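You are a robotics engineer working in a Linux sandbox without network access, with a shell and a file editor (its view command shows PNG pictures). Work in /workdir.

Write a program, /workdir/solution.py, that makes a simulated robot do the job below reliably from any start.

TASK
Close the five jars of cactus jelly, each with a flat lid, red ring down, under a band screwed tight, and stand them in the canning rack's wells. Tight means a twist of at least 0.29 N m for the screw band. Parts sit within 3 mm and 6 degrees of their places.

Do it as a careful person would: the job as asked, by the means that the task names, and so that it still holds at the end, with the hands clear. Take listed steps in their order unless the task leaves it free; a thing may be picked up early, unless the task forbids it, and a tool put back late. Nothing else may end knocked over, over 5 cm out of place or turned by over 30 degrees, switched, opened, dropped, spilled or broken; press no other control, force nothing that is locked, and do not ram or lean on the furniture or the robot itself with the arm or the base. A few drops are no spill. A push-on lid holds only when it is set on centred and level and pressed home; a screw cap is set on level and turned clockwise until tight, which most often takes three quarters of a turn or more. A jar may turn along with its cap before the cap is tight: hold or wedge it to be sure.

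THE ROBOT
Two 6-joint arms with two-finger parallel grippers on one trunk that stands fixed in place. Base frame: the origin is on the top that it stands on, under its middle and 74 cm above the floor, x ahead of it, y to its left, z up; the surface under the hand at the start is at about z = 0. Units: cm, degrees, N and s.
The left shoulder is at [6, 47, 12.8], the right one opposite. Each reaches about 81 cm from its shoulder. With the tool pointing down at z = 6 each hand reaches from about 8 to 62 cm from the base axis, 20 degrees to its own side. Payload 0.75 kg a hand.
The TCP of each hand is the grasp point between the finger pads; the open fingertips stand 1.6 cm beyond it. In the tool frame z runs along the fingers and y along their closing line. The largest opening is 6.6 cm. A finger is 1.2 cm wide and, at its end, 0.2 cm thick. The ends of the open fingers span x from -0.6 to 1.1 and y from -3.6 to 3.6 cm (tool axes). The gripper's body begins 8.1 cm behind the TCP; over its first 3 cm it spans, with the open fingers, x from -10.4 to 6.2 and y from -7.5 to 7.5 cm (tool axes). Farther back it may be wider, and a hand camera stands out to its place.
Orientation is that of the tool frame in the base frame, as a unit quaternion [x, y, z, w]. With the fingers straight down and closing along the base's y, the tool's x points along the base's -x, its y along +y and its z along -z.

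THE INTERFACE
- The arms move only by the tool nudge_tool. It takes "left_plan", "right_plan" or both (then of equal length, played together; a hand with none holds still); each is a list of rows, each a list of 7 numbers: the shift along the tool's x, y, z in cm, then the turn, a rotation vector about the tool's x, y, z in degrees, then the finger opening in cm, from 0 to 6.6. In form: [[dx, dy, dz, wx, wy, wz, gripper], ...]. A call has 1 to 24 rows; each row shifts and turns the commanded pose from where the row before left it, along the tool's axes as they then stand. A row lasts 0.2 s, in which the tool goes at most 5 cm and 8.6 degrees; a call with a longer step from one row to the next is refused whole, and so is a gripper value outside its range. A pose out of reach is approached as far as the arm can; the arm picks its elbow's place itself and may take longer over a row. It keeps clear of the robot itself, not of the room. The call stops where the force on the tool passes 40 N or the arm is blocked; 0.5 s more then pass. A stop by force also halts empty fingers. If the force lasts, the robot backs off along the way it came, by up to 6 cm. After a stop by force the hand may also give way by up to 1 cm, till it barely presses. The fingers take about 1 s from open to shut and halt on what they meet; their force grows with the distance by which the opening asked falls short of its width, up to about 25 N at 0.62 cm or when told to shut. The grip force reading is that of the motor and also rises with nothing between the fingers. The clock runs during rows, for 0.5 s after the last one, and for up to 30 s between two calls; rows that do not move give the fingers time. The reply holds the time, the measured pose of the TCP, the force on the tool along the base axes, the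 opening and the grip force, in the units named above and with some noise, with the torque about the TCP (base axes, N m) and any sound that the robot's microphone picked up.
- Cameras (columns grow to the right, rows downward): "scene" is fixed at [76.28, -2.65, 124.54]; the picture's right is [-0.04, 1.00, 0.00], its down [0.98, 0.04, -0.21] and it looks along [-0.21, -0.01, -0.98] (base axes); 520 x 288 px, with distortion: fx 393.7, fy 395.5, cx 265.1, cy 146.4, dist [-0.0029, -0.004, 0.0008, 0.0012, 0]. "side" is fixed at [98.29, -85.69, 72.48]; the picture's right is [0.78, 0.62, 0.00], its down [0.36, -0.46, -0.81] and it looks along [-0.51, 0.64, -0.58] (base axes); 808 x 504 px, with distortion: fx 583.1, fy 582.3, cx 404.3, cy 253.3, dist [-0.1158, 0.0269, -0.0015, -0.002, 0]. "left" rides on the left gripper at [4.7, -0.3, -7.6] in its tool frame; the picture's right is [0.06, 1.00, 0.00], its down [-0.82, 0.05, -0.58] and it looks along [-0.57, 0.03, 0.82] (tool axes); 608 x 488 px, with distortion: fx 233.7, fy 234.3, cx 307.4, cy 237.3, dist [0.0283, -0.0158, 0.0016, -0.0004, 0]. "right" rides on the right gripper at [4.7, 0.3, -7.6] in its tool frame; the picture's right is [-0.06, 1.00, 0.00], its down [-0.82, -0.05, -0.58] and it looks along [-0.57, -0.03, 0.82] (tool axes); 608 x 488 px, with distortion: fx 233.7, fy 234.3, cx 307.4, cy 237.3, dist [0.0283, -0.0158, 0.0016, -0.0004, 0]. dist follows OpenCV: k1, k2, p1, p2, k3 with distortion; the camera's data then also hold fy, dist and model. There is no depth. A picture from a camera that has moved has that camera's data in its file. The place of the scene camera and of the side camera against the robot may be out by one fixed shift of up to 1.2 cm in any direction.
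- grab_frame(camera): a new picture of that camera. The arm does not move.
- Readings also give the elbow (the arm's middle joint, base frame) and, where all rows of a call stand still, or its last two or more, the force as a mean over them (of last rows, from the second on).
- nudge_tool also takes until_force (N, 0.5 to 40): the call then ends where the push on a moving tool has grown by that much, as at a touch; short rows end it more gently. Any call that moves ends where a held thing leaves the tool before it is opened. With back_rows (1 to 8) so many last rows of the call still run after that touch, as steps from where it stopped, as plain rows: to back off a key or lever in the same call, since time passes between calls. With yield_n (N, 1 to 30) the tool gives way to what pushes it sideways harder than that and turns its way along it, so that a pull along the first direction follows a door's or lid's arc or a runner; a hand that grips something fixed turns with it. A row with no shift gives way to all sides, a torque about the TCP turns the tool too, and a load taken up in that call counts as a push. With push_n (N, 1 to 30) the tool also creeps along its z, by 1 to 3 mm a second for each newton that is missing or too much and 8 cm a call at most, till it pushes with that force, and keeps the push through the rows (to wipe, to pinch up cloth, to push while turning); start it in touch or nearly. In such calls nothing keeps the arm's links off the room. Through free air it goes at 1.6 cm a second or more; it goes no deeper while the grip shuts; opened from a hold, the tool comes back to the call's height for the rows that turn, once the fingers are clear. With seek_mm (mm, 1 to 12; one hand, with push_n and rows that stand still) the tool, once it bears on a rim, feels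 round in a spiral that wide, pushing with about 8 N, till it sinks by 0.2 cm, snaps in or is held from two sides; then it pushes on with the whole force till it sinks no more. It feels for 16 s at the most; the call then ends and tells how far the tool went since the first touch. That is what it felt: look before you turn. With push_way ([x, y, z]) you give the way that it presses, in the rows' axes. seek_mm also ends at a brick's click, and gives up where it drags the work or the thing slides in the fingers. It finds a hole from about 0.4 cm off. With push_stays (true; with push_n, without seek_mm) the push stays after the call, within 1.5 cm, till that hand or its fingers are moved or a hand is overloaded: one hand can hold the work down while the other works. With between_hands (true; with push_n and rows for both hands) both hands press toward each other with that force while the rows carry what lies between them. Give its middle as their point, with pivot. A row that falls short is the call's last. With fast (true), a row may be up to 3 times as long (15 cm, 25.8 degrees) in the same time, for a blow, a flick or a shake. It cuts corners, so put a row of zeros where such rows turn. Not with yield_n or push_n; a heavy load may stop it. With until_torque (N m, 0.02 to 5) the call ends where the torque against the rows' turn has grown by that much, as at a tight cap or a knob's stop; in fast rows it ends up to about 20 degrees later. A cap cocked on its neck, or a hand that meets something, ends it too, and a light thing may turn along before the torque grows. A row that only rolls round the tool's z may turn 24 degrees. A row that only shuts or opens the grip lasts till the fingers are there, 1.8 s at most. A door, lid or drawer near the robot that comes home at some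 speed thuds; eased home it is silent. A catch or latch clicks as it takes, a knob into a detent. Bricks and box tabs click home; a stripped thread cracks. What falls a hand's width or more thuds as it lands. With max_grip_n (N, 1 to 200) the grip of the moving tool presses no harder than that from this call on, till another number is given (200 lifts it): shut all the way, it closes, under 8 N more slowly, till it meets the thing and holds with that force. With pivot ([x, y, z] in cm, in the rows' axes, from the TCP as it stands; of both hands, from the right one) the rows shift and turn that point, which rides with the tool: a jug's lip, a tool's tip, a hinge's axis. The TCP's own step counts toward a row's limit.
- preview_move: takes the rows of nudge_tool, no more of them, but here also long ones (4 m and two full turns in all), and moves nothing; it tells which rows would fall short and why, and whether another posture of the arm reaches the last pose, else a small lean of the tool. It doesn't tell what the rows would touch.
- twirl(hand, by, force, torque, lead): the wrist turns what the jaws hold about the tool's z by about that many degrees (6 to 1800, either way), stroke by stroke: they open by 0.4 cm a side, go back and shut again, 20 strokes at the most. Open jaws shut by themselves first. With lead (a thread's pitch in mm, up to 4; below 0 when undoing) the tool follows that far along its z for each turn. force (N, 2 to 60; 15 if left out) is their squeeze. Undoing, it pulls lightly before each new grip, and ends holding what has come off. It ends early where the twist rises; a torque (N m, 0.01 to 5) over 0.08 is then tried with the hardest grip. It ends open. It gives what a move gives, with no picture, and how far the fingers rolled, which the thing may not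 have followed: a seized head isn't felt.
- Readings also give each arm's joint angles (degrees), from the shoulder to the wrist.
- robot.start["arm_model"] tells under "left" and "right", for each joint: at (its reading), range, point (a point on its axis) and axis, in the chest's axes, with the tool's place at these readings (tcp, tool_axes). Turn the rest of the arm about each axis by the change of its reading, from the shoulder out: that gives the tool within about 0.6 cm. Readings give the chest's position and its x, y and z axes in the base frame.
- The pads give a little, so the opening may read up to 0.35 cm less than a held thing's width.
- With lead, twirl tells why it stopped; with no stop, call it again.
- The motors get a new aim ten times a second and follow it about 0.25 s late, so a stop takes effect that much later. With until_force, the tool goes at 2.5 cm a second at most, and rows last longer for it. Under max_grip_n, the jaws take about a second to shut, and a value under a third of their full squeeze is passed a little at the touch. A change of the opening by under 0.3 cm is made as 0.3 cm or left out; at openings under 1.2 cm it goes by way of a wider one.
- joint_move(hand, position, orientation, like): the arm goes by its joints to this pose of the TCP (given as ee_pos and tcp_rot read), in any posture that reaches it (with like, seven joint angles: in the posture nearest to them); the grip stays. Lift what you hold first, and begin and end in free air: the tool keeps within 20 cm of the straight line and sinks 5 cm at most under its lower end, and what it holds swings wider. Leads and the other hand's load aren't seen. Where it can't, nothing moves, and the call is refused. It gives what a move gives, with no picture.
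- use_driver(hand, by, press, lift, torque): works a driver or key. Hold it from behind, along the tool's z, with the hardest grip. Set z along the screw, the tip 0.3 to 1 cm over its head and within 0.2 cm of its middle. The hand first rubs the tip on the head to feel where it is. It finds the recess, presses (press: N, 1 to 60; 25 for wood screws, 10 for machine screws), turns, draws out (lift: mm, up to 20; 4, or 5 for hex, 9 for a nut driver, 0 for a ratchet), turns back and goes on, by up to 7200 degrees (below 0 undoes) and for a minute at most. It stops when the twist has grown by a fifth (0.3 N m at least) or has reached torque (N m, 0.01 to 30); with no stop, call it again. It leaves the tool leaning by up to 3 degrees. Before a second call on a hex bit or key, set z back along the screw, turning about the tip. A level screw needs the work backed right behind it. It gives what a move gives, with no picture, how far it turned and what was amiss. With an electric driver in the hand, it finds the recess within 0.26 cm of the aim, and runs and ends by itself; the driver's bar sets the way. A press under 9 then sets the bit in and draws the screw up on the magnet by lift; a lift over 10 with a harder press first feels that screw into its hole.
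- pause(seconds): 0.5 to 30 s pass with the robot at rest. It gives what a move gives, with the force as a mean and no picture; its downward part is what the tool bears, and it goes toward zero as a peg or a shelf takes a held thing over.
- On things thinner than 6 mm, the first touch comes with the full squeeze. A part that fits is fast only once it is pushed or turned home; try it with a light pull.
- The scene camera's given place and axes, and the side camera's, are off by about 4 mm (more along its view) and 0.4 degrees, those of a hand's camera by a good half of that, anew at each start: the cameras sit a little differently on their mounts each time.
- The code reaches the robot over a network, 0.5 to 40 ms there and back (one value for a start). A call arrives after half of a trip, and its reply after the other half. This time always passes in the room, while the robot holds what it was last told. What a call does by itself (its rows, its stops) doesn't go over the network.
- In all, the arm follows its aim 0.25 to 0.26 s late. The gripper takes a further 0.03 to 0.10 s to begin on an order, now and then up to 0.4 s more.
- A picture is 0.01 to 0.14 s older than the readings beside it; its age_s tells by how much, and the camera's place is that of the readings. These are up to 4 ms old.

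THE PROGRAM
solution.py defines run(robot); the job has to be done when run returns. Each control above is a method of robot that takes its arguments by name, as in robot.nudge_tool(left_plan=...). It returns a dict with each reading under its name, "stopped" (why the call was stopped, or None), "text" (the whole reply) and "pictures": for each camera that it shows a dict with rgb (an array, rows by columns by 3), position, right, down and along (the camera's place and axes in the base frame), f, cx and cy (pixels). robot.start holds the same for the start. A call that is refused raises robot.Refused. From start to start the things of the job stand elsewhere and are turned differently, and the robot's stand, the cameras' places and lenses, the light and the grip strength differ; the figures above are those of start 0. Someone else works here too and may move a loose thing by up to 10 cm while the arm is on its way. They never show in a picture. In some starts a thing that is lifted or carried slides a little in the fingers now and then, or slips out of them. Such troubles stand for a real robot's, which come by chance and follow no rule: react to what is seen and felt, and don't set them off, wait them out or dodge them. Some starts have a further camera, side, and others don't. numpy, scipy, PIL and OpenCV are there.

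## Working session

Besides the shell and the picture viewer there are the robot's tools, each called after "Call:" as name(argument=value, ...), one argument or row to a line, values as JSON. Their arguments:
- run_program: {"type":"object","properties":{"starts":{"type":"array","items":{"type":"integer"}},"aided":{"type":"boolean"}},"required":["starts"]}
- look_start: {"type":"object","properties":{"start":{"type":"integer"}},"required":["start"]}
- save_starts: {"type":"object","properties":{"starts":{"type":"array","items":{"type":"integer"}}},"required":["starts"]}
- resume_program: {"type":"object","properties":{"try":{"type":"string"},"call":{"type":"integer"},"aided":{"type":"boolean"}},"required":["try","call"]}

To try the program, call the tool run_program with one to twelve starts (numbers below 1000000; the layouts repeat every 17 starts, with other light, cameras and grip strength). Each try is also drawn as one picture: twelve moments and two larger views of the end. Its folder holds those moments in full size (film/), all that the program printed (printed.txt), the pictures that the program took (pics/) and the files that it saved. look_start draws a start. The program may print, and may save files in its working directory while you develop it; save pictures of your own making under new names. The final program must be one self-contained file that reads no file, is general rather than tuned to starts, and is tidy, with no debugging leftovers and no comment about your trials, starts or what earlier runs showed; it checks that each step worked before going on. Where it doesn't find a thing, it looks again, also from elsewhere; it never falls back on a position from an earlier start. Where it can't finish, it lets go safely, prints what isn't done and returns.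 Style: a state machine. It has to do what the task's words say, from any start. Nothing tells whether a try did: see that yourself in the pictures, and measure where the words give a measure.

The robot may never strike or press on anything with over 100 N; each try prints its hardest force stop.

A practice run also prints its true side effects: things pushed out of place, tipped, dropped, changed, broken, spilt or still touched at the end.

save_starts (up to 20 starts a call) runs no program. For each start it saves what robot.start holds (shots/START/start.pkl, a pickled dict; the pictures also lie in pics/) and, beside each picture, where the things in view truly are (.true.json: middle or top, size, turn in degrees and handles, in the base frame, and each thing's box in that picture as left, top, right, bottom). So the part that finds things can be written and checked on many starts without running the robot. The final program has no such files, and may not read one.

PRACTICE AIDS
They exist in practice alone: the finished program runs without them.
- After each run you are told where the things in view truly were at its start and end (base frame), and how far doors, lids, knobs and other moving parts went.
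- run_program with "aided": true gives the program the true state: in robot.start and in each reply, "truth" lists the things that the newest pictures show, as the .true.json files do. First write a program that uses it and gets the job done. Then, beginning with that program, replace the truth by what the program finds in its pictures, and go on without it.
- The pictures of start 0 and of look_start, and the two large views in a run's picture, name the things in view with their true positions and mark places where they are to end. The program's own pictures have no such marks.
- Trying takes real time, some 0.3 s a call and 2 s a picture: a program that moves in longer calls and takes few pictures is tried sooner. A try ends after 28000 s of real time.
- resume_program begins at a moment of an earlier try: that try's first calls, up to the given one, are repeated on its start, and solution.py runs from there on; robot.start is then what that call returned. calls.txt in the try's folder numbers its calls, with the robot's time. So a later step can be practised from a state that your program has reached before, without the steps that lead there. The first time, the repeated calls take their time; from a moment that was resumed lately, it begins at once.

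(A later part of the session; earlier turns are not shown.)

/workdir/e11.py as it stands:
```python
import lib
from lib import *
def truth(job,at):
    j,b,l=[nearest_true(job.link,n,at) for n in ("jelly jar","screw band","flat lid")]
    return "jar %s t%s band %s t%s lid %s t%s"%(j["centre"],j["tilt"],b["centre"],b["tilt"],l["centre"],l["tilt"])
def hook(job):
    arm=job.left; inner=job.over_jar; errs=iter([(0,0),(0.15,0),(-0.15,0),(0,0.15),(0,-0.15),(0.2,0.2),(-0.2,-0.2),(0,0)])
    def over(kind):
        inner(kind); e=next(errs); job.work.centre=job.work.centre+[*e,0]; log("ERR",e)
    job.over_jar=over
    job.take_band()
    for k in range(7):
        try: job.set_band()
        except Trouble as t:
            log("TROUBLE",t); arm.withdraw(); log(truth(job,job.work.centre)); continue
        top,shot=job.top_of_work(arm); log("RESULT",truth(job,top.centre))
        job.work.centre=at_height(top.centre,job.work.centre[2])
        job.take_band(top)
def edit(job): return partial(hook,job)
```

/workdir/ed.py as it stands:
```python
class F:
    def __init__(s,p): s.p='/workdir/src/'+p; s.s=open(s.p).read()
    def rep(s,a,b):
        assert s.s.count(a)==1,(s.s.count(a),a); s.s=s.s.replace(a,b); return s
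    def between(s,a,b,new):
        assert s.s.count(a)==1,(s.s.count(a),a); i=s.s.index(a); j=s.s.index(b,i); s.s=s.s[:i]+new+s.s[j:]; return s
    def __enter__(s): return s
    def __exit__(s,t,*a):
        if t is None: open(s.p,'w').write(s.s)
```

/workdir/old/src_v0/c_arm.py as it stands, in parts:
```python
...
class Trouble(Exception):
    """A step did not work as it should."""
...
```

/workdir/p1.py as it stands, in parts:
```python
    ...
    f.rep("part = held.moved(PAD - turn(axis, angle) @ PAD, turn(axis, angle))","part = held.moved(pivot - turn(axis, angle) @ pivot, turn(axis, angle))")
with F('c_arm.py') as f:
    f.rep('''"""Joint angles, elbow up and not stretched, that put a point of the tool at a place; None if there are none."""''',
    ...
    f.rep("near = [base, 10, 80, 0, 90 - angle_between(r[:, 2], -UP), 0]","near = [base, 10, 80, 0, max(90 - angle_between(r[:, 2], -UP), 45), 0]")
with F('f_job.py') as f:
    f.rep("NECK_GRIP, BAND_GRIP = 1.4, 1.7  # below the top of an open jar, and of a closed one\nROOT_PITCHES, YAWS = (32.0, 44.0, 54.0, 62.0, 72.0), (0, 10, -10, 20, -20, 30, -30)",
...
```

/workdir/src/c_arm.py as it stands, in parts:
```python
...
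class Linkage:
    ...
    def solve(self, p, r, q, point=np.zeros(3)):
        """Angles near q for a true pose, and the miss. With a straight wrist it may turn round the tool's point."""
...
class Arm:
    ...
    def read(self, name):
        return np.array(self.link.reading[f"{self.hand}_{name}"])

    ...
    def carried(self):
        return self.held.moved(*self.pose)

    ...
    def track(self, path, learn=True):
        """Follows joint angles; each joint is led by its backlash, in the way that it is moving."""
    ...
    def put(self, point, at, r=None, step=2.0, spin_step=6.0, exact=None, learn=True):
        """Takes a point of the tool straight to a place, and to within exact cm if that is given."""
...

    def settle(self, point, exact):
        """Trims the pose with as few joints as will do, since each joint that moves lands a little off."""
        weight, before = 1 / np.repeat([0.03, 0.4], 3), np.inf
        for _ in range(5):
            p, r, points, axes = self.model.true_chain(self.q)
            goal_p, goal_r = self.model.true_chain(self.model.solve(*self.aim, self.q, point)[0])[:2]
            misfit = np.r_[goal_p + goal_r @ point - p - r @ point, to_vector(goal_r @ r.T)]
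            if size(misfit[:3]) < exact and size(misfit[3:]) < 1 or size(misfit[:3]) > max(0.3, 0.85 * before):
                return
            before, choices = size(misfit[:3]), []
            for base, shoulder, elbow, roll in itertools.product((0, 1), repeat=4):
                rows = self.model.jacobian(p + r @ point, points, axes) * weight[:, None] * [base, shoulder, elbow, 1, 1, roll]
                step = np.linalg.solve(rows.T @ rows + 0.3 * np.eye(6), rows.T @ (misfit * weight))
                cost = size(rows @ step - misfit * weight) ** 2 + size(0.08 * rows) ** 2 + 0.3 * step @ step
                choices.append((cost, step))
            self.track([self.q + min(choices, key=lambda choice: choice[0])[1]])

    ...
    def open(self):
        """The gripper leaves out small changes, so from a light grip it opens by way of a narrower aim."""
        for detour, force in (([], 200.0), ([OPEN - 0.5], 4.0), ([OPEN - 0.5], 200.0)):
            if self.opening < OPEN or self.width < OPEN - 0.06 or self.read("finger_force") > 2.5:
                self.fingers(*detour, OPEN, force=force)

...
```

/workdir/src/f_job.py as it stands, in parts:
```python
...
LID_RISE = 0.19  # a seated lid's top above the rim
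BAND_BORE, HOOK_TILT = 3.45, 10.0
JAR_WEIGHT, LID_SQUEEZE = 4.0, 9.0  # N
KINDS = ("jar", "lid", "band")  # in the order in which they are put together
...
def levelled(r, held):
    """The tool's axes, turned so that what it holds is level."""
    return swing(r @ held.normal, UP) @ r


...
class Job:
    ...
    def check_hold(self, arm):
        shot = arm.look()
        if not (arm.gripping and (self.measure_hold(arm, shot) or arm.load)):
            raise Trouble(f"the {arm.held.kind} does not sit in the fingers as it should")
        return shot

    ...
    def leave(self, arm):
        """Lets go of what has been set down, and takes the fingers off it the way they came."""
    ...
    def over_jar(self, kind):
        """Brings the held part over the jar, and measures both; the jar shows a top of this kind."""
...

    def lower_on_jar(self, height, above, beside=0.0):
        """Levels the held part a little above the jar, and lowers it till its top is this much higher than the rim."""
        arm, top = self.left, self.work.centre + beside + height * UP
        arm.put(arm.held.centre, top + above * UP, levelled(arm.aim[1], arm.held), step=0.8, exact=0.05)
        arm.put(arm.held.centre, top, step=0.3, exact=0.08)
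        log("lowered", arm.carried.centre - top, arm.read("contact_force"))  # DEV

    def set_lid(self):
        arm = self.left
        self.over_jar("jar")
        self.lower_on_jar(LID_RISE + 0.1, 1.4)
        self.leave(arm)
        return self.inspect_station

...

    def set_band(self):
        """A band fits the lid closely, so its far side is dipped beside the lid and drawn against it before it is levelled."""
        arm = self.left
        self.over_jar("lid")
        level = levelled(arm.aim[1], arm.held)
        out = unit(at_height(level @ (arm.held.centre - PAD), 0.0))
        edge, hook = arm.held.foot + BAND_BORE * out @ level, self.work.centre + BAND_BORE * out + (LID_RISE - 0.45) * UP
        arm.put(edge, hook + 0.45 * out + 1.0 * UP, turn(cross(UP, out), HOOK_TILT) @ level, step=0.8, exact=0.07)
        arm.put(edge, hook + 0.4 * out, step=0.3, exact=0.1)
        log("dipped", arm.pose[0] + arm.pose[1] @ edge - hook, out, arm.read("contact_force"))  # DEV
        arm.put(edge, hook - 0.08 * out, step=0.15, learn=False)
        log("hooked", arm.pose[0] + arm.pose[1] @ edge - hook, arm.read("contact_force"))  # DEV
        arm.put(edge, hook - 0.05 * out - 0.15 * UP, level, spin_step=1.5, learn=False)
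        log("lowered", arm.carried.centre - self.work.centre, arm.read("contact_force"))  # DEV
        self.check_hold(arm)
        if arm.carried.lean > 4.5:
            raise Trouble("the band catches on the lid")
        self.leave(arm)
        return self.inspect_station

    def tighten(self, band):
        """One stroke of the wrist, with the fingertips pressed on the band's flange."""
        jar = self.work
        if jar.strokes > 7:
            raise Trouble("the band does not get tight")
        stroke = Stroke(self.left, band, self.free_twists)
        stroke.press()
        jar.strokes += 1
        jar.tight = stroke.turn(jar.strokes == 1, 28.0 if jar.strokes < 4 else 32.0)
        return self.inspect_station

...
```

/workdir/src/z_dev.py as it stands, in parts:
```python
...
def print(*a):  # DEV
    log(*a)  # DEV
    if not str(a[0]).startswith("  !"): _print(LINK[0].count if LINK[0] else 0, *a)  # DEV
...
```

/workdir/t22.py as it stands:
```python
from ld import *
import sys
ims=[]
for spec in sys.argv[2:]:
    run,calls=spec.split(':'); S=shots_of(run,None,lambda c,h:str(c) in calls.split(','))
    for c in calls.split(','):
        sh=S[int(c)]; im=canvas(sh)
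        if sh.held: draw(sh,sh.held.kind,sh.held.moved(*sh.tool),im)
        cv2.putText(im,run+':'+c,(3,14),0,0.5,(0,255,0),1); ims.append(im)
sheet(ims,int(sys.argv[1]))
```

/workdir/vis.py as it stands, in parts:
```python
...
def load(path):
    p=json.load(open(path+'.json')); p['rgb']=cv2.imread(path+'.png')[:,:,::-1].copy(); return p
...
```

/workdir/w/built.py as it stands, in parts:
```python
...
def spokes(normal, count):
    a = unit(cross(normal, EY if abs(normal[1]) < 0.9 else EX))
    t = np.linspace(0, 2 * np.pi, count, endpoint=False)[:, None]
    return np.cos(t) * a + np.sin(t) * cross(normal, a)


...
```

View /workdir/w/a.png

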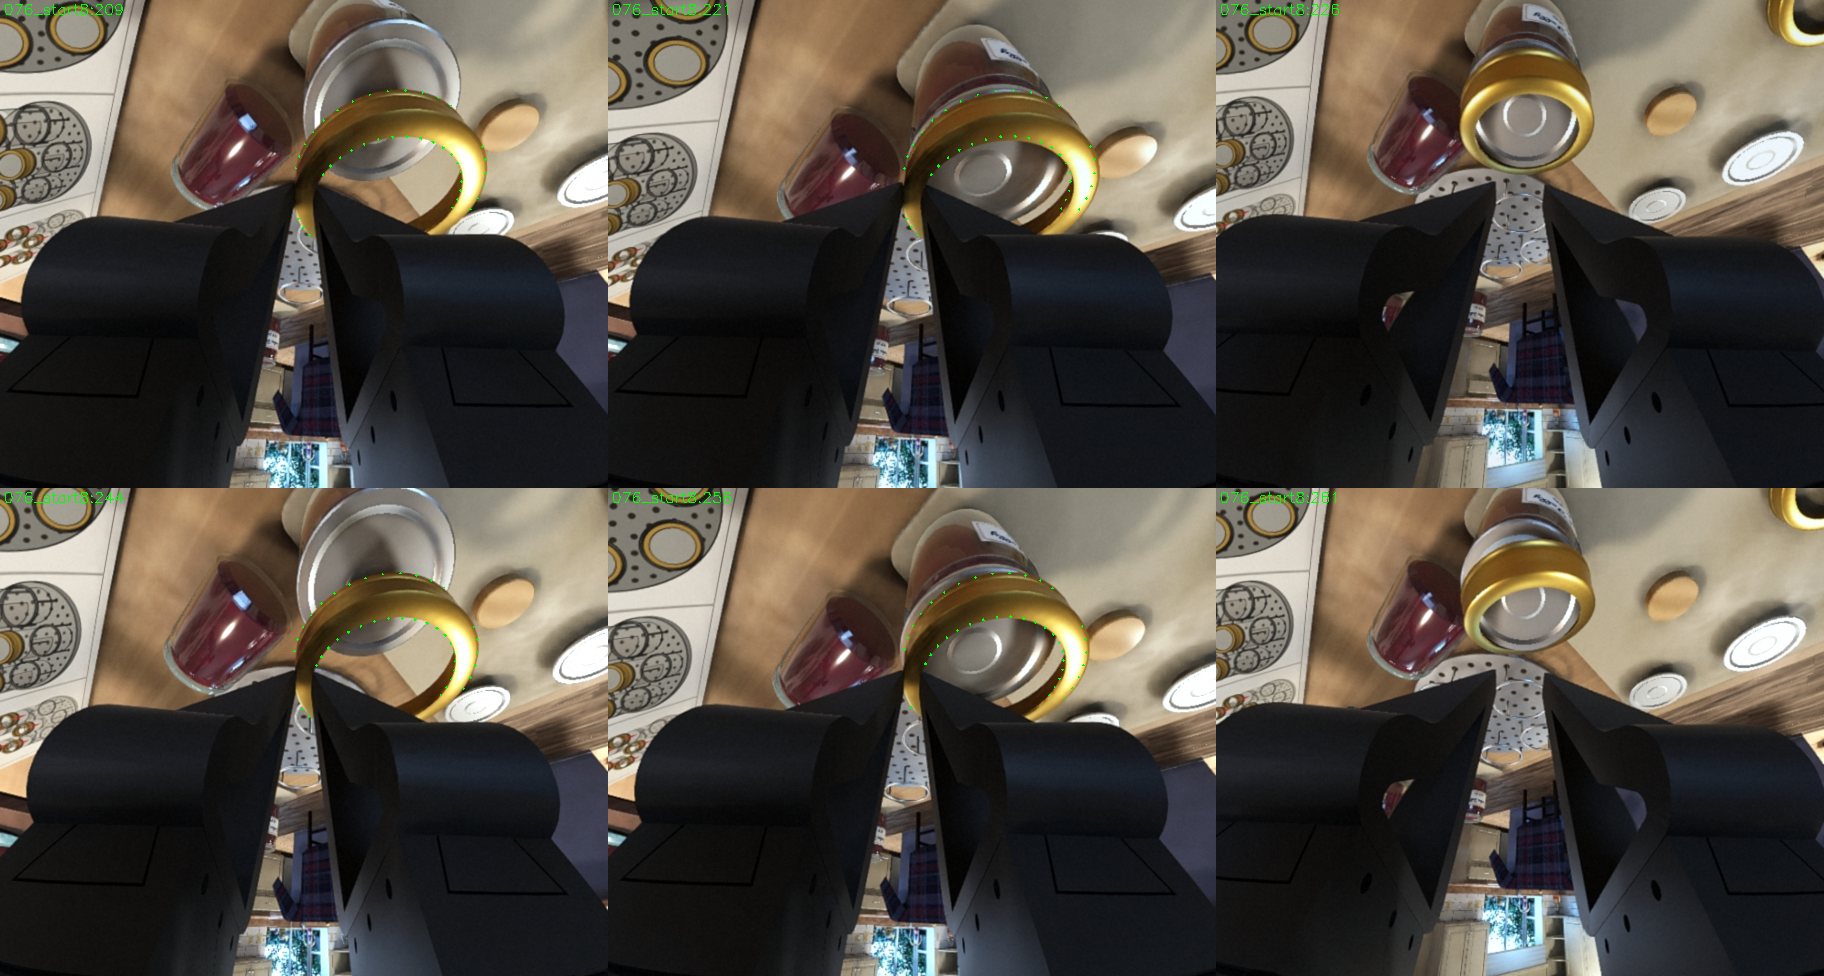

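```bash
cd /workdir && for x in 2:170 2:269 3:348 3:638 8:412 2:325 3:1021; do r=${x%:*}; c=${x#*:}; echo "--- $x"; awk -v c=$c '$1>=c && $1<c+45' runs/074_start$r/log.txt | awk '/take_band|tighten/{exit} {print}' | cut -c1-170; done
```

```text
--- 2:170
170 hold band q 0.68 0.55 moved [-0.02  0.01  0.08] 1.1 w 0.72 32.9 ahead/up [0.28 0.61] True
170 hold band [44.11  9.99 14.93] lean 0.7 q 0.68 0.55 | true [44.1, 9.5, 13.8] d [0.01 0.48 0.3 ] tilt 0
170 under it [0.07 0.02 0.07] q 0.64 0.34
177 lowered [-0.07 -0.05  0.03] [ 3.7 -4.2  1.9]
178 hold band q 0.85 0.54 moved [-0.04 -0.    0.26] 5.8 w 0.72 33.6 ahead/up [0.27 0.91] True
178 hold band [42.94 10.94 12.44] lean 6.1 q 0.85 0.54 | true [43.1, 10.5, 11.3] d [-0.08  0.48  0.32] tilt 5
185 lowered [ 0.02 -0.06  0.56] [-6.6  5.9  8.4]
186 hold band q 0.69 0.53 moved [ 0.01 -0.    0.01] 1.3 w 0.72 33.3 ahead/up [0.31 0.6 ] True
186 hold band [43.21 10.98 12.74] lean 0.6 q 0.69 0.53 | true [43.3, 10.6, 11.6] d [-0.1   0.39  0.31] tilt 0
189 == inspect_station t 287 real 515
192 work shows band off 1.11 rise 0.83 lean 25.3
192 top band [42.14 10.23 11.77] lean 25.3 q 0.48 1.00 | true [42.4, 9.9, 10.9] d [0.05 0.5  0.12] tilt 27
--- 2:269
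269 hold band q 0.77 0.55 moved [-0.01  0.01  0.04] 0.4 w 0.84 33.2 ahead/up [0.26 0.8 ] True
269 hold band [44.19 10.11 14.89] lean 0.4 q 0.77 0.55 | true [44.2, 9.6, 13.7] d [-0.01  0.51  0.36] tilt 0
269 under it [ 0.01 -0.01  0.16] q 0.61 0.34
281 lowered [-0.07 -0.07  0.05] [ 3.  -3.3  1.1]
282 hold band q 0.86 0.53 moved [-0.03 -0.01  0.16] 4.6 w 0.84 32.6 ahead/up [0.23 0.97] True
282 hold band [43.01 10.95 12.34] lean 5.0 q 0.86 0.53 | true [43.2, 10.5, 11.2] d [-0.12  0.45  0.32] tilt 5
293 lowered [-0.08 -0.11  0.02] [ 2.4 -3.8  0.6]
294 hold band q 0.83 0.52 moved [-0.   -0.01  0.15] 3.6 w 0.84 32.9 ahead/up [0.3  0.93] True
294 hold band [43.14 10.91 12.31] lean 4.0 q 0.83 0.52 | true [43.2, 10.5, 11.1] d [-0.07  0.47  0.39] tilt 4
299 lowered [ 0.12 -0.14  0.63] [ 3.4 -4.4  9.5]
300 hold band q 0.76 0.52 moved [0.   0.01 0.02] 1.8 w 0.84 33.1 ahead/up [0.2  0.87] True
300 hold band [43.3  11.08 12.77] lean 0.7 q 0.76 0.52 | true [43.4, 10.6, 11.6] d [-0.1   0.49  0.34] tilt 0
303 == inspect_station t 416 real 770
306 work shows band off 1.03 rise 0.71 lean 21.0
306 top band [42.49 10.08 11.62] lean 21.0 q 0.41 1.00 | true [42.5, 9.8, 10.8] d [0.21 0.48 0.05] tilt 30
--- 3:348
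348 hold band q 0.72 0.57 moved [-0.01 -0.01  0.04] 0.3 w 0.83 33.0 ahead/up [0.3  0.71] True
348 hold band [43.67 15.72 14.65] lean 0.3 q 0.72 0.57 | true [43.3, 15.8, 13.8] d [ 0.37 -0.09  0.02] tilt 0
348 under it [-0.01  0.04  0.16] q 0.75 0.36
360 lowered [ 0.04 -0.01 -0.02] [ 5.1 -4.5  1.3]
361 hold band q 0.81 0.56 moved [-0.02 -0.02  0.2 ] 3.6 w 0.83 33.2 ahead/up [0.3  0.89] True
361 hold band [42.42 16.66 12.07] lean 3.3 q 0.81 0.56 | true [42.0, 16.7, 11.2] d [0.44 0.01 0.04] tilt 3
364 == inspect_station t 577 real 1019
367 work shows band off 0.32 rise 1.18 lean 14.7
367 top band [42.07 16.65 11.86] lean 14.7 q 0.63 1.00 | true [41.8, 16.8, 11.0] d [ 0.45 -0.03  0.06] tilt 16
--- 3:638
638 hold band q 0.80 0.57 moved [-0.01 -0.01  0.04] 0.4 w 0.83 33.2 ahead/up [0.33 0.65] True
638 hold band [43.32 14.71 14.51] lean 0.2 q 0.80 0.57 | true [42.9, 14.8, 13.7] d [ 0.42 -0.1  -0.02] tilt 0
638 under it [-0.02  0.01  0.17] q 0.52 0.35
650 lowered [-0.03 -0.01 -0.  ] [ 0.1 -0.7  0.2]
651 hold band q 0.79 0.56 moved [-0.01  0.01  0.07] 4.2 w 0.83 32.6 ahead/up [0.32 0.76] True
651 hold band [42.1  15.72 11.95] lean 4.8 q 0.79 0.56 | true [41.7, 15.8, 11.2] d [ 0.4  -0.01 -0.08] tilt 3
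656 lowered [ 0.07 -0.13  0.44] [-3.   3.1  6. ]
657 hold band q 0.80 0.54 moved [ 0.02 -0.01  0.14] 2.6 w 0.83 32.8 ahead/up [0.3 0.7] True
657 hold band [42.26 15.75 12.44] lean 2.2 q 0.80 0.54 | true [41.8, 15.8, 11.7] d [ 0.47 -0.02 -0.09] tilt 1
660 == inspect_station t 984 real 1611
663 work shows band off 0.30 rise 1.02 lean 13.0
663 top band [42.2  15.95 11.68] lean 13.0 q 0.68 1.00 | true [41.6, 15.9, 10.9] d [ 0.45 -0.07 -0.03] tilt 14
--- 8:412
412 hold band q 0.84 0.57 moved [-0.01  0.01  0.03] 0.8 w 0.85 33.3 ahead/up [0.34 0.54] True
412 hold band [42.1   8.38 15.01] lean 1.1 q 0.84 0.57 | true [41.9, 8.6, 14.0] d [ 0.21 -0.23  0.18] tilt 1
412 under it [ 0.05 -0.04  0.08] q 0.60 0.36
420 lowered [ 0.16 -0.18  0.4 ] [ 5.8 -7.1  7. ]
421 hold band q 0.77 0.55 moved [-0.05  0.    0.21] 3.9 w 0.85 33.1 ahead/up [0.31 0.72] True
421 hold band [41.27  9.23 12.72] lean 3.1 q 0.77 0.55 | true [41.1, 9.5, 11.6] d [ 0.17 -0.23  0.29] tilt 3
424 == inspect_station t 672 real 1218
427 work shows band off 0.65 rise 1.16 lean 14.3
427 top band [40.5   9.83 11.98] lean 14.3 q 0.67 1.00 | true [40.5, 9.9, 11.0] d [ 0.16 -0.2   0.17] tilt 16
--- 2:325
325 hold band q 0.68 0.61 moved [ 0.06 -0.01 -0.06] 1.6 w 0.72 33.2 ahead/up [0.26 0.13] True
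325 hold band [44.2  10.58 14.43] lean 2.7 q 0.68 0.61 | true [44.3, 10.2, 13.2] d [-0.13  0.4   0.4 ] tilt 2
325 under it [-0.02  0.06  0.3 ] q 0.57 0.30
330 lowered [ 0.12 -0.14  0.52] [ 5.  -6.9  7.9]
331 hold band q 0.81 0.61 moved [ 0.01 -0.   -0.  ] 2.4 w 0.72 32.9 ahead/up [0.28 0.18] True
331 hold band [43.38 11.44 12.64] lean 1.6 q 0.81 0.61 | true [43.5, 11.1, 11.5] d [-0.11  0.36  0.31] tilt 2
334 == inspect_station t 450 real 838
337 work shows band off 0.21 rise 1.22 lean 9.8
337 top band [43.39 11.6  12.12] lean 9.8 q 0.67 1.00 | true [43.4, 11.1, 11.0] d [-0.07  0.37  0.31] tilt 11
--- 3:1021
1021 hold band q 0.79 0.57 moved [-0.02 -0.01  0.03] 0.9 w 0.76 32.9 ahead/up [0.32 0.61] True
1021 hold band [42.08 14.27 14.57] lean 1.1 q 0.79 0.57 | true [41.7, 14.3, 13.7] d [ 0.39 -0.02  0.04] tilt 1
1021 under it [-0.02  0.03  0.19] q 0.65 0.34
1025 lowered [-0.01 -0.07  0.56] [-1.8  1.1  9. ]
1026 hold band q 0.80 0.57 moved [ 0.02 -0.01  0.02] 2.6 w 0.76 32.9 ahead/up [0.34 0.58] True
1026 hold band [40.97 15.19 12.43] lean 2.9 q 0.80 0.57 | true [40.6, 15.2, 11.7] d [ 0.39  0.02 -0.1 ] tilt 2
1029 == inspect_station t 1528 real 2432
1032 work shows band off 0.10 rise 1.06 lean 1.0
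1032 top band [40.96 15.27 11.7 ] lean 1.0 q 0.66 1.00 | true [40.5, 15.3, 10.8] d [ 0.46 -0.02  0.07] tilt 0
```

```bash
cd /workdir && cat > p2.py <<'EOF'
from ed import F
with F('c_arm.py') as f:
    f.rep('''    def settle(self, point, exact):''','''    def stir(self, radius):
        """Takes the tool once round its aim, in a small level circle."""
        circle, path = radius * spokes(UP, 14), [self.q]
        for offset in (*circle, circle[0], np.zeros(3)):
            path.append(self.model.solve(self.aim[0] + offset, self.aim[1], path[-1], self.anchor)[0])
        self.track(path[1:], learn=False)

    def settle(self, point, exact):''')
with F('f_job.py') as f:
    f.rep("BAND_BORE, HOOK_TILT = 3.45, 10.0\n","BAND_RISE = 1.25  # a band's top above the rim, when it is well round the lid and not yet on the thread\n")
    f.between("    def set_band(self):","    def tighten",'''    def set_band(self):
        """A band fits the lid closely. Where it catches, it is moved round on the lid till it drops over the edge."""
        arm = self.left
        self.over_jar("lid")
        self.lower_on_jar(BAND_RISE, 0.85)
        for radius in (0.0, 0.13, 0.26, 0.18, 0.35):
            if radius:
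                arm.stir(radius)
            self.check_hold(arm)
            log("stirred", radius, arm.carried.centre - self.work.centre, "%.1f" % arm.carried.lean, arm.read("contact_force"))  # DEV
            if arm.carried.centre[2] < self.work.centre[2] + BAND_RISE + 0.14 and arm.carried.lean < 3:
                self.leave(arm)
                return self.inspect_station
        raise Trouble("the band catches on the lid")

''')
    f.between("    def lower_on_jar(","    def set_lid",'''    def lower_on_jar(self, height, above):
        """Levels the held part a little above the jar, and lowers it till its top is this much higher than the rim."""
        arm, top = self.left, self.work.centre + height * UP
        arm.put(arm.held.centre, top + above * UP, levelled(arm.aim[1], arm.held), step=0.8, exact=0.05)
        arm.put(arm.held.centre, top, step=0.3, learn=False)
        log("lowered", arm.carried.centre - top, arm.read("contact_force"))  # DEV

''')
EOF
python p2.py; sed -i 's/errs=iter(\[.*\])/errs=iter([(0,0),(0.15,0),(-0.15,0),(0,0.15),(0,-0.15),(0.17,0.17),(-0.17,-0.17),(0,0)])/' e11.py; python - <<'EOF'
import json,glob
t=json.load(open(glob.glob('/workdir/shots/1/pics/*scene*.true.json')[0]))
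seen=set()
for x in (t['things'] if isinstance(t,dict) else t):
    if x['name'] not in seen: seen.add(x['name']); print(x)
EOF
```

```text
{'name': 'canning rack', 'centre': [51.0, -10.0, 1.9], 'size': [24.8, 24.8, 3.8], 'yaw': 90.0, 'tilt': 0, 'foot_top_z': [0.0, 3.8], 'box': [241, 109, 292, 158]}
{'name': 'jelly jar', 'centre': [47.8, -53.2, 5.8], 'size': [6.8, 6.8, 9.6], 'yaw': 123.0, 'tilt': 0, 'foot_top_z': [1.0, 10.6], 'box': [179, 178, 200, 195]}
{'name': 'flat lid', 'centre': [63.2, 10.9, 2.4], 'size': [6.7, 6.7, 0.4], 'yaw': 89.0, 'tilt': 0, 'foot_top_z': [2.2, 2.6], 'box': [308, 115, 322, 129]}
{'name': 'screw band', 'centre': [39.3, 8.8, 1.8], 'size': [7.4, 7.4, 1.6], 'yaw': 162.0, 'tilt': 0, 'foot_top_z': [1.0, 2.7], 'box': [272, 84, 286, 99]}
```

Call:
resume_program(
  try="074_start8",
  call=189,
  aided=true,
)

```text
start 8: the program ran to its end; ended at 508 s after 141 calls; force stops 0; side effects: cj band1 is still touched; picture: runs/077_start8/film.png
truly, at the start (base frame, cm): canning rack middle [54.5, -9.8, 1.9], turned 87.0 degrees; jelly jar middle [55.3, -52.2, 5.8], turned -106.0 degrees; flat lid middle [63.9, 11.5, 2.4], turned 90.0 degrees; jelly jar middle [57.1, -29.0, 5.8], turned 12.0 degrees; flat lid middle [63.8, 21.9, 2.4], turned 90.0 degrees; jelly jar middle [68.3, -33.8, 5.8], turned -177.0 degrees; flat lid middle [63.8, 32.3, 2.4], turned 90.0 degrees; jelly jar middle [42.1, -50.7, 5.8], turned 152.0 degrees; flat lid middle [63.7, 42.7, 2.4], turned 90.0 degrees; jelly jar middle [42.7, -33.0, 5.8], turned 167.0 degrees; flat lid middle [52.8, 16.7, 2.4], turned 90.0 degrees; screw band middle [41.9, 11.4, 1.8], turned 90.0 degrees; screw band middle [41.8, 21.8, 1.8], turned 90.0 degrees;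 screw band middle [41.8, 32.2, 1.8], turned 90.0 degrees; screw band middle [39.1, 44.2, 1.8], turned -120.0 degrees; screw band middle [52.7, 37.5, 1.8], turned 90.0 degrees
truly, at the end (base frame, cm): canning rack middle [54.5, -9.8, 1.9], turned 87.0 degrees; jelly jar middle [55.3, -52.2, 5.8], turned -106.0 degrees; flat lid middle [63.9, 11.5, 2.4], turned 90.0 degrees; jelly jar middle [38.4, -1.1, 3.4], turned 0.0 degrees; flat lid middle [63.8, 21.9, 2.4], turned 90.0 degrees; jelly jar middle [68.3, -33.8, 5.8], turned -177.0 degrees; flat lid middle [63.8, 32.3, 2.4], turned 90.0 degrees; jelly jar middle [42.1, -50.7, 5.8], turned 152.0 degrees; flat lid middle [63.7, 42.7, 2.4], turned 90.0 degrees; jelly jar middle [40.4, 9.9, 5.8], turned -174.0 degrees; flat lid middle [41.1, 9.9, 10.7], turned 54.0 degrees; screw band middle [50.8, 27.8, 1.8], turned 111.0 degrees; screw band middle [41.0, 9.6, 16.4], turned 82.0 degrees; screw band middle [41.8, 32.2, 1.8], turned 90.0 degrees; screw band middle [39.1, 44.2, 1.8], turned -120.0 degrees; screw band middle [52.7, 37.5, 1.8], turned 90.0 degrees
```

```bash
cd /workdir && grep -v " hold band" runs/077_start8/log.txt | cut -c1-170
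```

```text
192 examine band [42.02 21.6   2.82] lean 0.5 q 0.79 1.00 | true [41.8, 21.8, 1.8] d [ 0.22 -0.2   0.19] tilt 0
203 under it [ 0.01 -0.01  0.15] q 0.67 0.35
203 ERR (0, 0)
210 lowered [ 0.02 -0.28  0.33] [ 1.3 -3.5  6.4]
211 stirred 0.0 [-0.04 -0.29  1.88] 4.0 [ 1.3 -3.5  6.4]
213 stirred 0.13 [-0.01 -0.13  1.43] 6.8 [-6.6  6.6 -1.2]
215 stirred 0.26 [-0.03 -0.12  1.41] 6.9 [-7.7  6.9 -2. ]
217 stirred 0.18 [-0.07 -0.23  1.36] 7.0 [-7.4  7.7 -1.6]
219 stirred 0.35 [-0.06 -0.13  1.4 ] 6.8 [-6.2  8.4 -1.8]
219 TROUBLE the band catches on the lid
220 jar [40.7, 10.1, 5.8] t0 band [40.9, 9.9, 15.7] t6 lid [40.7, 10.1, 10.6] t0
222 under it [ 0.05 -0.01  0.13] q 0.48 0.38
222 ERR (0.15, 0)
228 lowered [ 0.07 -0.01  0.56] [-1.8  1.7  9.5]
229 stirred 0.0 [ 0.06 -0.01  1.83] 0.8 [-1.8  1.7  9.5]
231 stirred 0.13 [ 0.15 -0.03  1.84] 0.8 [-6.9  6.1  2.6]
233 stirred 0.26 [0.13 0.01 1.83] 1.0 [-5.7  6.2  2.3]
235 stirred 0.18 [ 0.23 -0.08  1.82] 1.0 [-7.4  6.1  2. ]
237 stirred 0.35 [ 0.16 -0.08  1.85] 1.3 [-6.9  6.3  1.3]
237 TROUBLE the band catches on the lid
238 jar [40.7, 10.1, 5.8] t0 band [41.2, 10.0, 16.1] t1 lid [40.7, 10.0, 10.6] t0
241 under it [-0.13 -0.09  0.1 ] q 0.53 0.39
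241 ERR (-0.15, 0)
248 lowered [ 0.09 -0.2   0.32] [ 1.8 -0.8  6.5]
249 stirred 0.0 [ 0.07 -0.22  1.77] 3.7 [ 1.8 -0.8  6.5]
251 stirred 0.13 [ 0.04 -0.21  1.76] 4.4 [-5.9  6.8 -0.5]
253 stirred 0.26 [-0.04 -0.2   1.5 ] 5.6 [-6.5  6.4 -2.2]
255 stirred 0.18 [-0.07 -0.18  1.42] 6.0 [-7.8  6.8 -1.8]
257 stirred 0.35 [-0.14 -0.15  1.46] 6.3 [-5.9  6.1 -2.2]
257 TROUBLE the band catches on the lid
258 jar [40.7, 10.1, 5.8] t0 band [40.8, 9.9, 15.7] t6 lid [40.8, 10.1, 10.6] t0
260 under it [0.19 0.06 0.16] q 0.61 0.37
260 ERR (0, 0.15)
267 lowered [ 0.25 -0.21  0.59] [ 1.2 -0.8 10.4]
268 stirred 0.0 [ 0.24 -0.21  1.89] 0.7 [ 1.2 -0.8 10.4]
270 stirred 0.13 [ 0.24 -0.12  1.86] 0.8 [-5.3  5.8  3.3]
272 stirred 0.26 [ 0.32 -0.06  1.9 ] 0.9 [-6.4  5.7  3.1]
274 stirred 0.18 [ 0.28 -0.1   1.9 ] 1.0 [-6.   6.4  3. ]
276 stirred 0.35 [ 0.24 -0.15  1.87] 0.8 [-6.8  5.5  2.9]
276 TROUBLE the band catches on the lid
277 jar [40.7, 10.1, 5.8] t0 band [41.4, 10.1, 16.2] t1 lid [40.8, 10.1, 10.6] t0
279 under it [ 0.02 -0.2   0.12] q 0.62 0.39
279 ERR (0, -0.15)
286 lowered [ 0.14 -0.14  0.6 ] [-2.5  3.2  7.4]
287 stirred 0.0 [ 0.12 -0.15  1.87] 1.0 [-2.5  3.2  7.4]
289 stirred 0.13 [ 0.17 -0.23  1.83] 1.5 [-6.6  5.1  3.2]
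291 stirred 0.26 [ 0.15 -0.18  1.83] 1.8 [-7.5  6.4  2.4]
293 stirred 0.18 [ 0.21 -0.23  1.85] 1.8 [-6.   4.6  2.9]
295 stirred 0.35 [ 0.16 -0.21  1.85] 1.9 [-6.9  6.8  4.2]
295 TROUBLE the band catches on the lid
296 jar [40.7, 10.1, 5.8] t0 band [41.2, 9.5, 16.2] t1 lid [40.7, 10.1, 10.6] t0
298 under it [-0.07  0.24  0.12] q 0.43 0.43
298 ERR (0.17, 0.17)
305 lowered [ 0.15 -0.16  0.56] [-0.1 -1.1  9.8]
306 stirred 0.0 [ 0.14 -0.14  1.92] 1.9 [-0.1 -1.1  9.8]
308 stirred 0.13 [ 0.23 -0.13  1.96] 2.3 [-6.4  4.9  4.2]
310 stirred 0.26 [ 0.26 -0.08  2.  ] 2.5 [-6.2  5.7  3.6]
312 stirred 0.18 [ 0.29 -0.12  1.98] 2.6 [-6.   5.1  3.2]
314 stirred 0.35 [ 0.22 -0.15  2.01] 3.1 [-6.7  4.3  4.5]
314 TROUBLE the band catches on the lid
315 jar [40.8, 10.1, 5.8] t0 band [41.4, 9.9, 16.2] t2 lid [41.1, 10.0, 10.7] t2
317 under it [ 0.17 -0.26  0.21] q 0.58 0.38
317 ERR (-0.17, -0.17)
320 lowered [-0.01 -0.12  0.38] [ 1.5 -0.8  6. ]
321 stirred 0.0 [ 0.08 -0.35  1.68] 3.3 [ 1.5 -0.8  6. ]
323 stirred 0.13 [ 0.02 -0.22  1.88] 5.0 [-4.8  2.8  3. ]
325 stirred 0.26 [-0.   -0.15  1.92] 4.9 [-7.3  6.2  3.2]
327 stirred 0.18 [-0.03 -0.15  1.97] 6.0 [-7.5  6.3  3. ]
329 stirred 0.35 [-0.13 -0.12  2.13] 7.5 [-8.3  6.1  3.6]
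329 TROUBLE the band catches on the lid
330 jar [40.4, 9.9, 5.8] t0 band [41.0, 9.6, 16.4] t6 lid [41.1, 9.9, 10.7] t3
```

```bash
cd /workdir && grep "hold band \[" runs/077_start8/log.txt | cut -c1-150 | head -24; python t22.py 3 077_start8:203,211,213,222,229,233
```

```text
199 hold band [42.24 21.45  6.4 ] lean 2.1 q 0.84 0.55 | true [42.1, 21.7, 5.4] d [ 0.17 -0.25  0.17] tilt 2
203 hold band [42.07  8.84 14.78] lean 0.7 q 0.81 0.55 | true [41.8, 9.0, 13.8] d [ 0.28 -0.15  0.15] tilt 0
211 hold band [41.05  9.54 12.66] lean 4.0 q 0.84 0.53 | true [40.8, 9.8, 11.6] d [ 0.24 -0.21  0.23] tilt 4
213 hold band [41.06  9.68 12.23] lean 6.7 q 0.73 0.53 | true [40.9, 10.0, 11.2] d [ 0.14 -0.23  0.21] tilt 6
215 hold band [41.03  9.7  12.21] lean 6.8 q 0.72 0.53 | true [40.8, 10.0, 11.2] d [ 0.21 -0.2   0.19] tilt 6
217 hold band [40.99  9.59 12.17] lean 6.9 q 0.73 0.53 | true [40.8, 9.9, 11.2] d [ 0.17 -0.22  0.14] tilt 6
219 hold band [41.    9.68 12.19] lean 6.8 q 0.70 0.53 | true [40.8, 10.0, 11.2] d [ 0.18 -0.23  0.16] tilt 6
222 hold band [42.08  8.62 14.75] lean 1.0 q 0.75 0.53 | true [41.9, 8.8, 13.8] d [ 0.2  -0.19  0.12] tilt 1
229 hold band [41.36  9.81 12.63] lean 0.8 q 0.80 0.53 | true [41.1, 10.0, 11.6] d [ 0.27 -0.18  0.2 ] tilt 0
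231 hold band [41.44  9.77 12.66] lean 0.7 q 0.76 0.53 | true [41.2, 10.0, 11.6] d [ 0.24 -0.22  0.23] tilt 1
233 hold band [41.4   9.8  12.59] lean 1.0 q 0.82 0.53 | true [41.2, 10.0, 11.6] d [ 0.2  -0.18  0.16] tilt 0
235 hold band [41.49  9.72 12.63] lean 0.9 q 0.80 0.53 | true [41.3, 9.9, 11.6] d [ 0.19 -0.16  0.2 ] tilt 1
237 hold band [41.44  9.72 12.65] lean 1.2 q 0.78 0.52 | true [41.2, 9.9, 11.6] d [ 0.24 -0.16  0.23] tilt 1
241 hold band [42.24  8.7  14.85] lean 0.6 q 0.73 0.52 | true [42.0, 8.9, 13.9] d [ 0.24 -0.21  0.12] tilt 1
249 hold band [41.05  9.52 12.57] lean 3.7 q 0.78 0.50 | true [40.9, 9.7, 11.5] d [ 0.16 -0.13  0.24] tilt 3
251 hold band [41.    9.53 12.56] lean 4.4 q 0.77 0.49 | true [40.9, 9.8, 11.5] d [ 0.12 -0.21  0.24] tilt 4
253 hold band [40.95  9.52 12.29] lean 5.5 q 0.80 0.49 | true [40.8, 9.8, 11.3] d [ 0.18 -0.2   0.16] tilt 5
255 hold band [40.9   9.53 12.2 ] lean 5.9 q 0.71 0.48 | true [40.8, 9.8, 11.2] d [ 0.12 -0.18  0.18] tilt 5
257 hold band [40.86  9.57 12.27] lean 6.2 q 0.68 0.49 | true [40.7, 9.8, 11.2] d [ 0.18 -0.14  0.24] tilt 6
260 hold band [41.93  8.63 14.6 ] lean 1.0 q 0.66 0.49 | true [41.7, 8.8, 13.6] d [ 0.25 -0.17  0.17] tilt 1
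268 hold band [41.42  9.72 12.67] lean 0.8 q 0.71 0.48 | true [41.2, 9.9, 11.7] d [ 0.23 -0.17  0.14] tilt 1
270 hold band [41.4   9.8  12.67] lean 0.8 q 0.71 0.48 | true [41.2, 10.0, 11.7] d [ 0.21 -0.19  0.14] tilt 1
272 hold band [41.51  9.88 12.67] lean 0.9 q 0.72 0.48 | true [41.3, 10.0, 11.7] d [ 0.22 -0.11  0.14] tilt 1
274 hold band [41.46  9.84 12.68] lean 1.0 q 0.78 0.48 | true [41.3, 10.0, 11.7] d [ 0.17 -0.15  0.15] tilt 1
```

View /workdir/w/a.png

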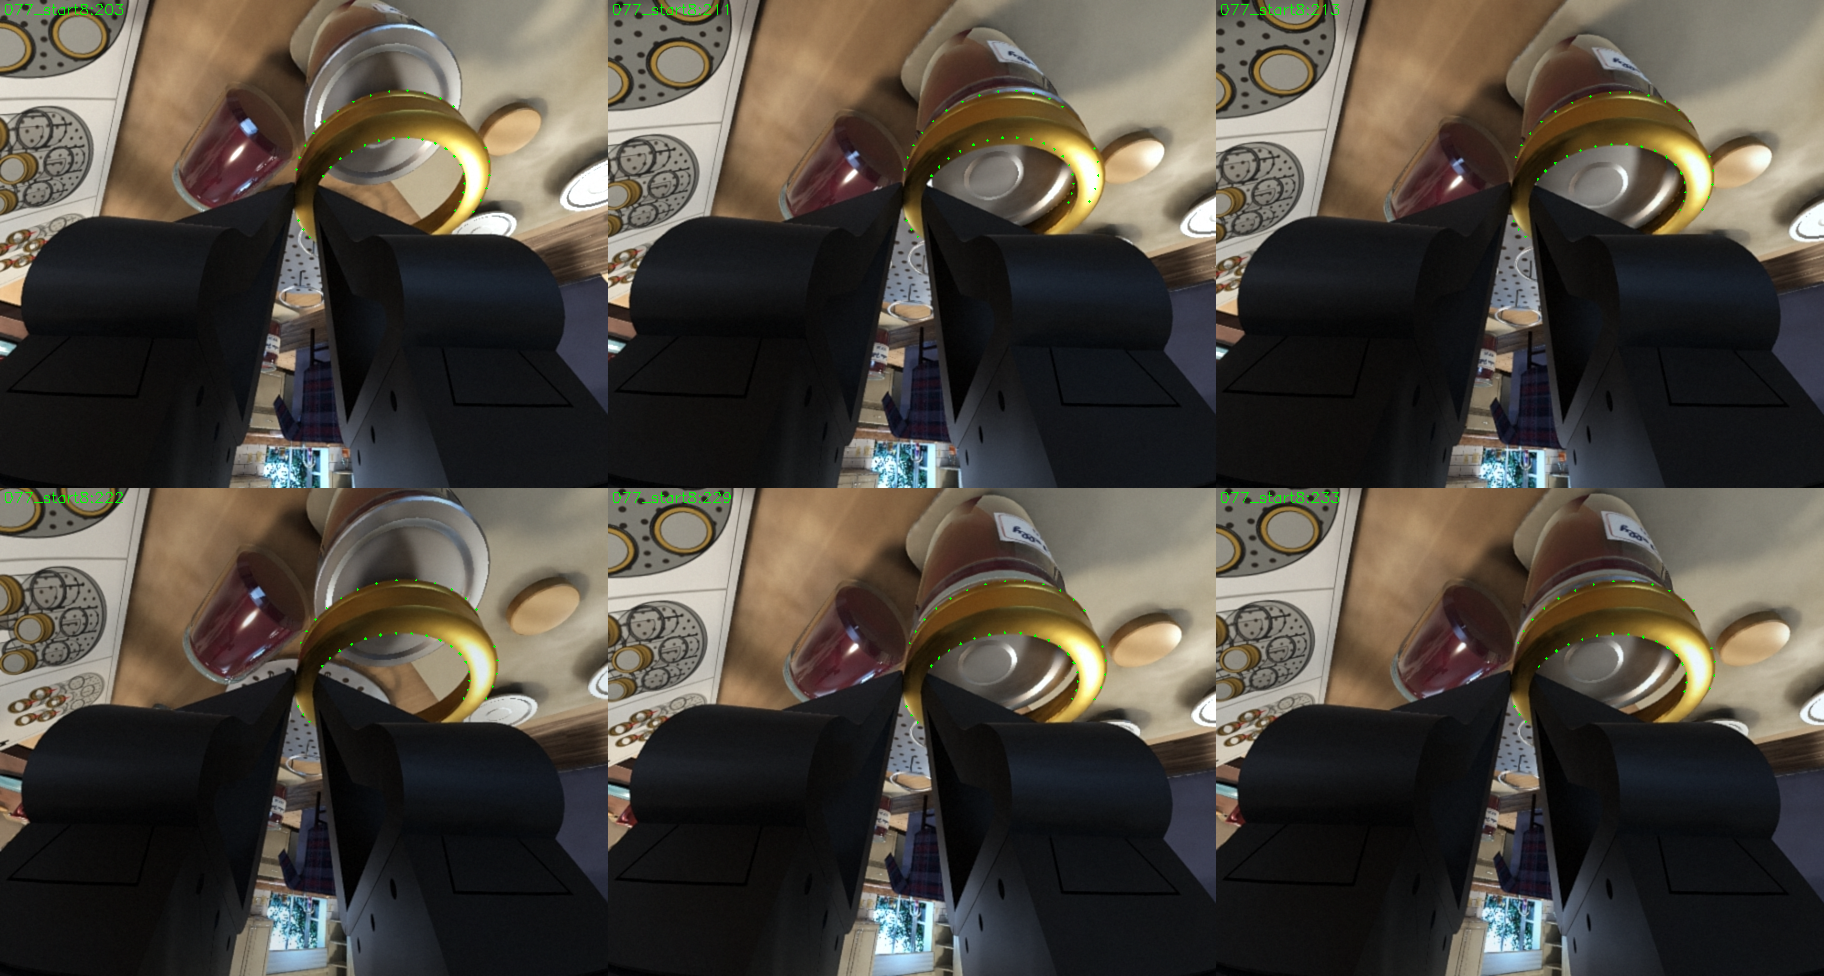

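```bash
cd /workdir && awk '$1>=170 && $1<=222' runs/074_start8/log.txt | cut -c1-170
```

```text
170 == inspect_station t 281 real 531
173 work shows jar off 0.02 rise 0.18 lean 0.6
173 top jar [40.88  9.85 10.78] lean 0.6 q 0.69 0.94 | true [40.7, 10.1, 5.8] d [ 0.17 -0.3   0.18] tilt 0
173 == set_lid t 289 real 548
175 hold lid q 0.65 0.87 moved [ 0.    0.01 -0.02] 0.6 w 6.36 7.1 ahead/up [-1.05  1.15] True
175 hold lid [42.65  8.04 14.79] lean 0.5 q 0.65 0.87 | true [42.3, 8.3, 14.5] d [ 0.35 -0.26  0.11] tilt 0
175 under it [0.04 0.01 0.01] q 0.89 0.29
183 lowered [ 0.12 -0.07  0.28] [-2.2  2.4 -2.1]
187 == inspect_station t 304 real 579
189 work shows lid off 0.06 rise 0.18 lean 0.6
189 top lid [40.92  9.92 10.96] lean 0.6 q 0.91 1.00 | true [40.7, 10.1, 10.6] d [ 0.22 -0.18  0.18] tilt 0
189 == take_band t 306 real 582
192 examine band [42.01 21.6   2.8 ] lean 0.4 q 0.77 1.00 | true [41.8, 21.8, 1.8] d [ 0.21 -0.21  0.17] tilt 0
200 hold band q 0.83 0.56 moved [-0.2  -0.09  0.03] 1.1 w 0.75 33.0 ahead/up [0.36 0.52] True
200 hold band [42.02 21.37  5.97] lean 0.9 q 0.83 0.56 | true [41.9, 21.6, 5.0] d [ 0.13 -0.22  0.14] tilt 1
200 == set_band t 319 real 599
205 hold band q 0.80 0.56 moved [0.   0.01 0.02] 0.6 w 0.75 32.9 ahead/up [0.35 0.5 ] True
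205 hold band [42.21  8.69 15.11] lean 1.0 q 0.80 0.56 | true [42.0, 8.9, 14.1] d [ 0.23 -0.21  0.18] tilt 1
205 under it [ 0.02 -0.01  0.16] q 0.62 0.39
213 lowered [ 0.03  0.   -0.01] [ 0.3 -0.4 -2.1]
214 hold band q 0.83 0.56 moved [-0.03 -0.    0.07] 0.7 w 0.75 33.1 ahead/up [0.34 0.53] True
214 hold band [41.07  9.83 12.09] lean 0.6 q 0.83 0.56 | true [40.9, 10.0, 11.1] d [ 0.17 -0.17  0.16] tilt 1
217 == inspect_station t 337 real 633
220 work shows band off 0.25 rise 0.95 lean 0.1
220 top band [41.2   9.89 11.73] lean 0.1 q 0.65 1.00 | true [41.0, 10.1, 10.8] d [ 0.2  -0.21  0.1 ] tilt 0
220 == tighten t 341 real 637
```

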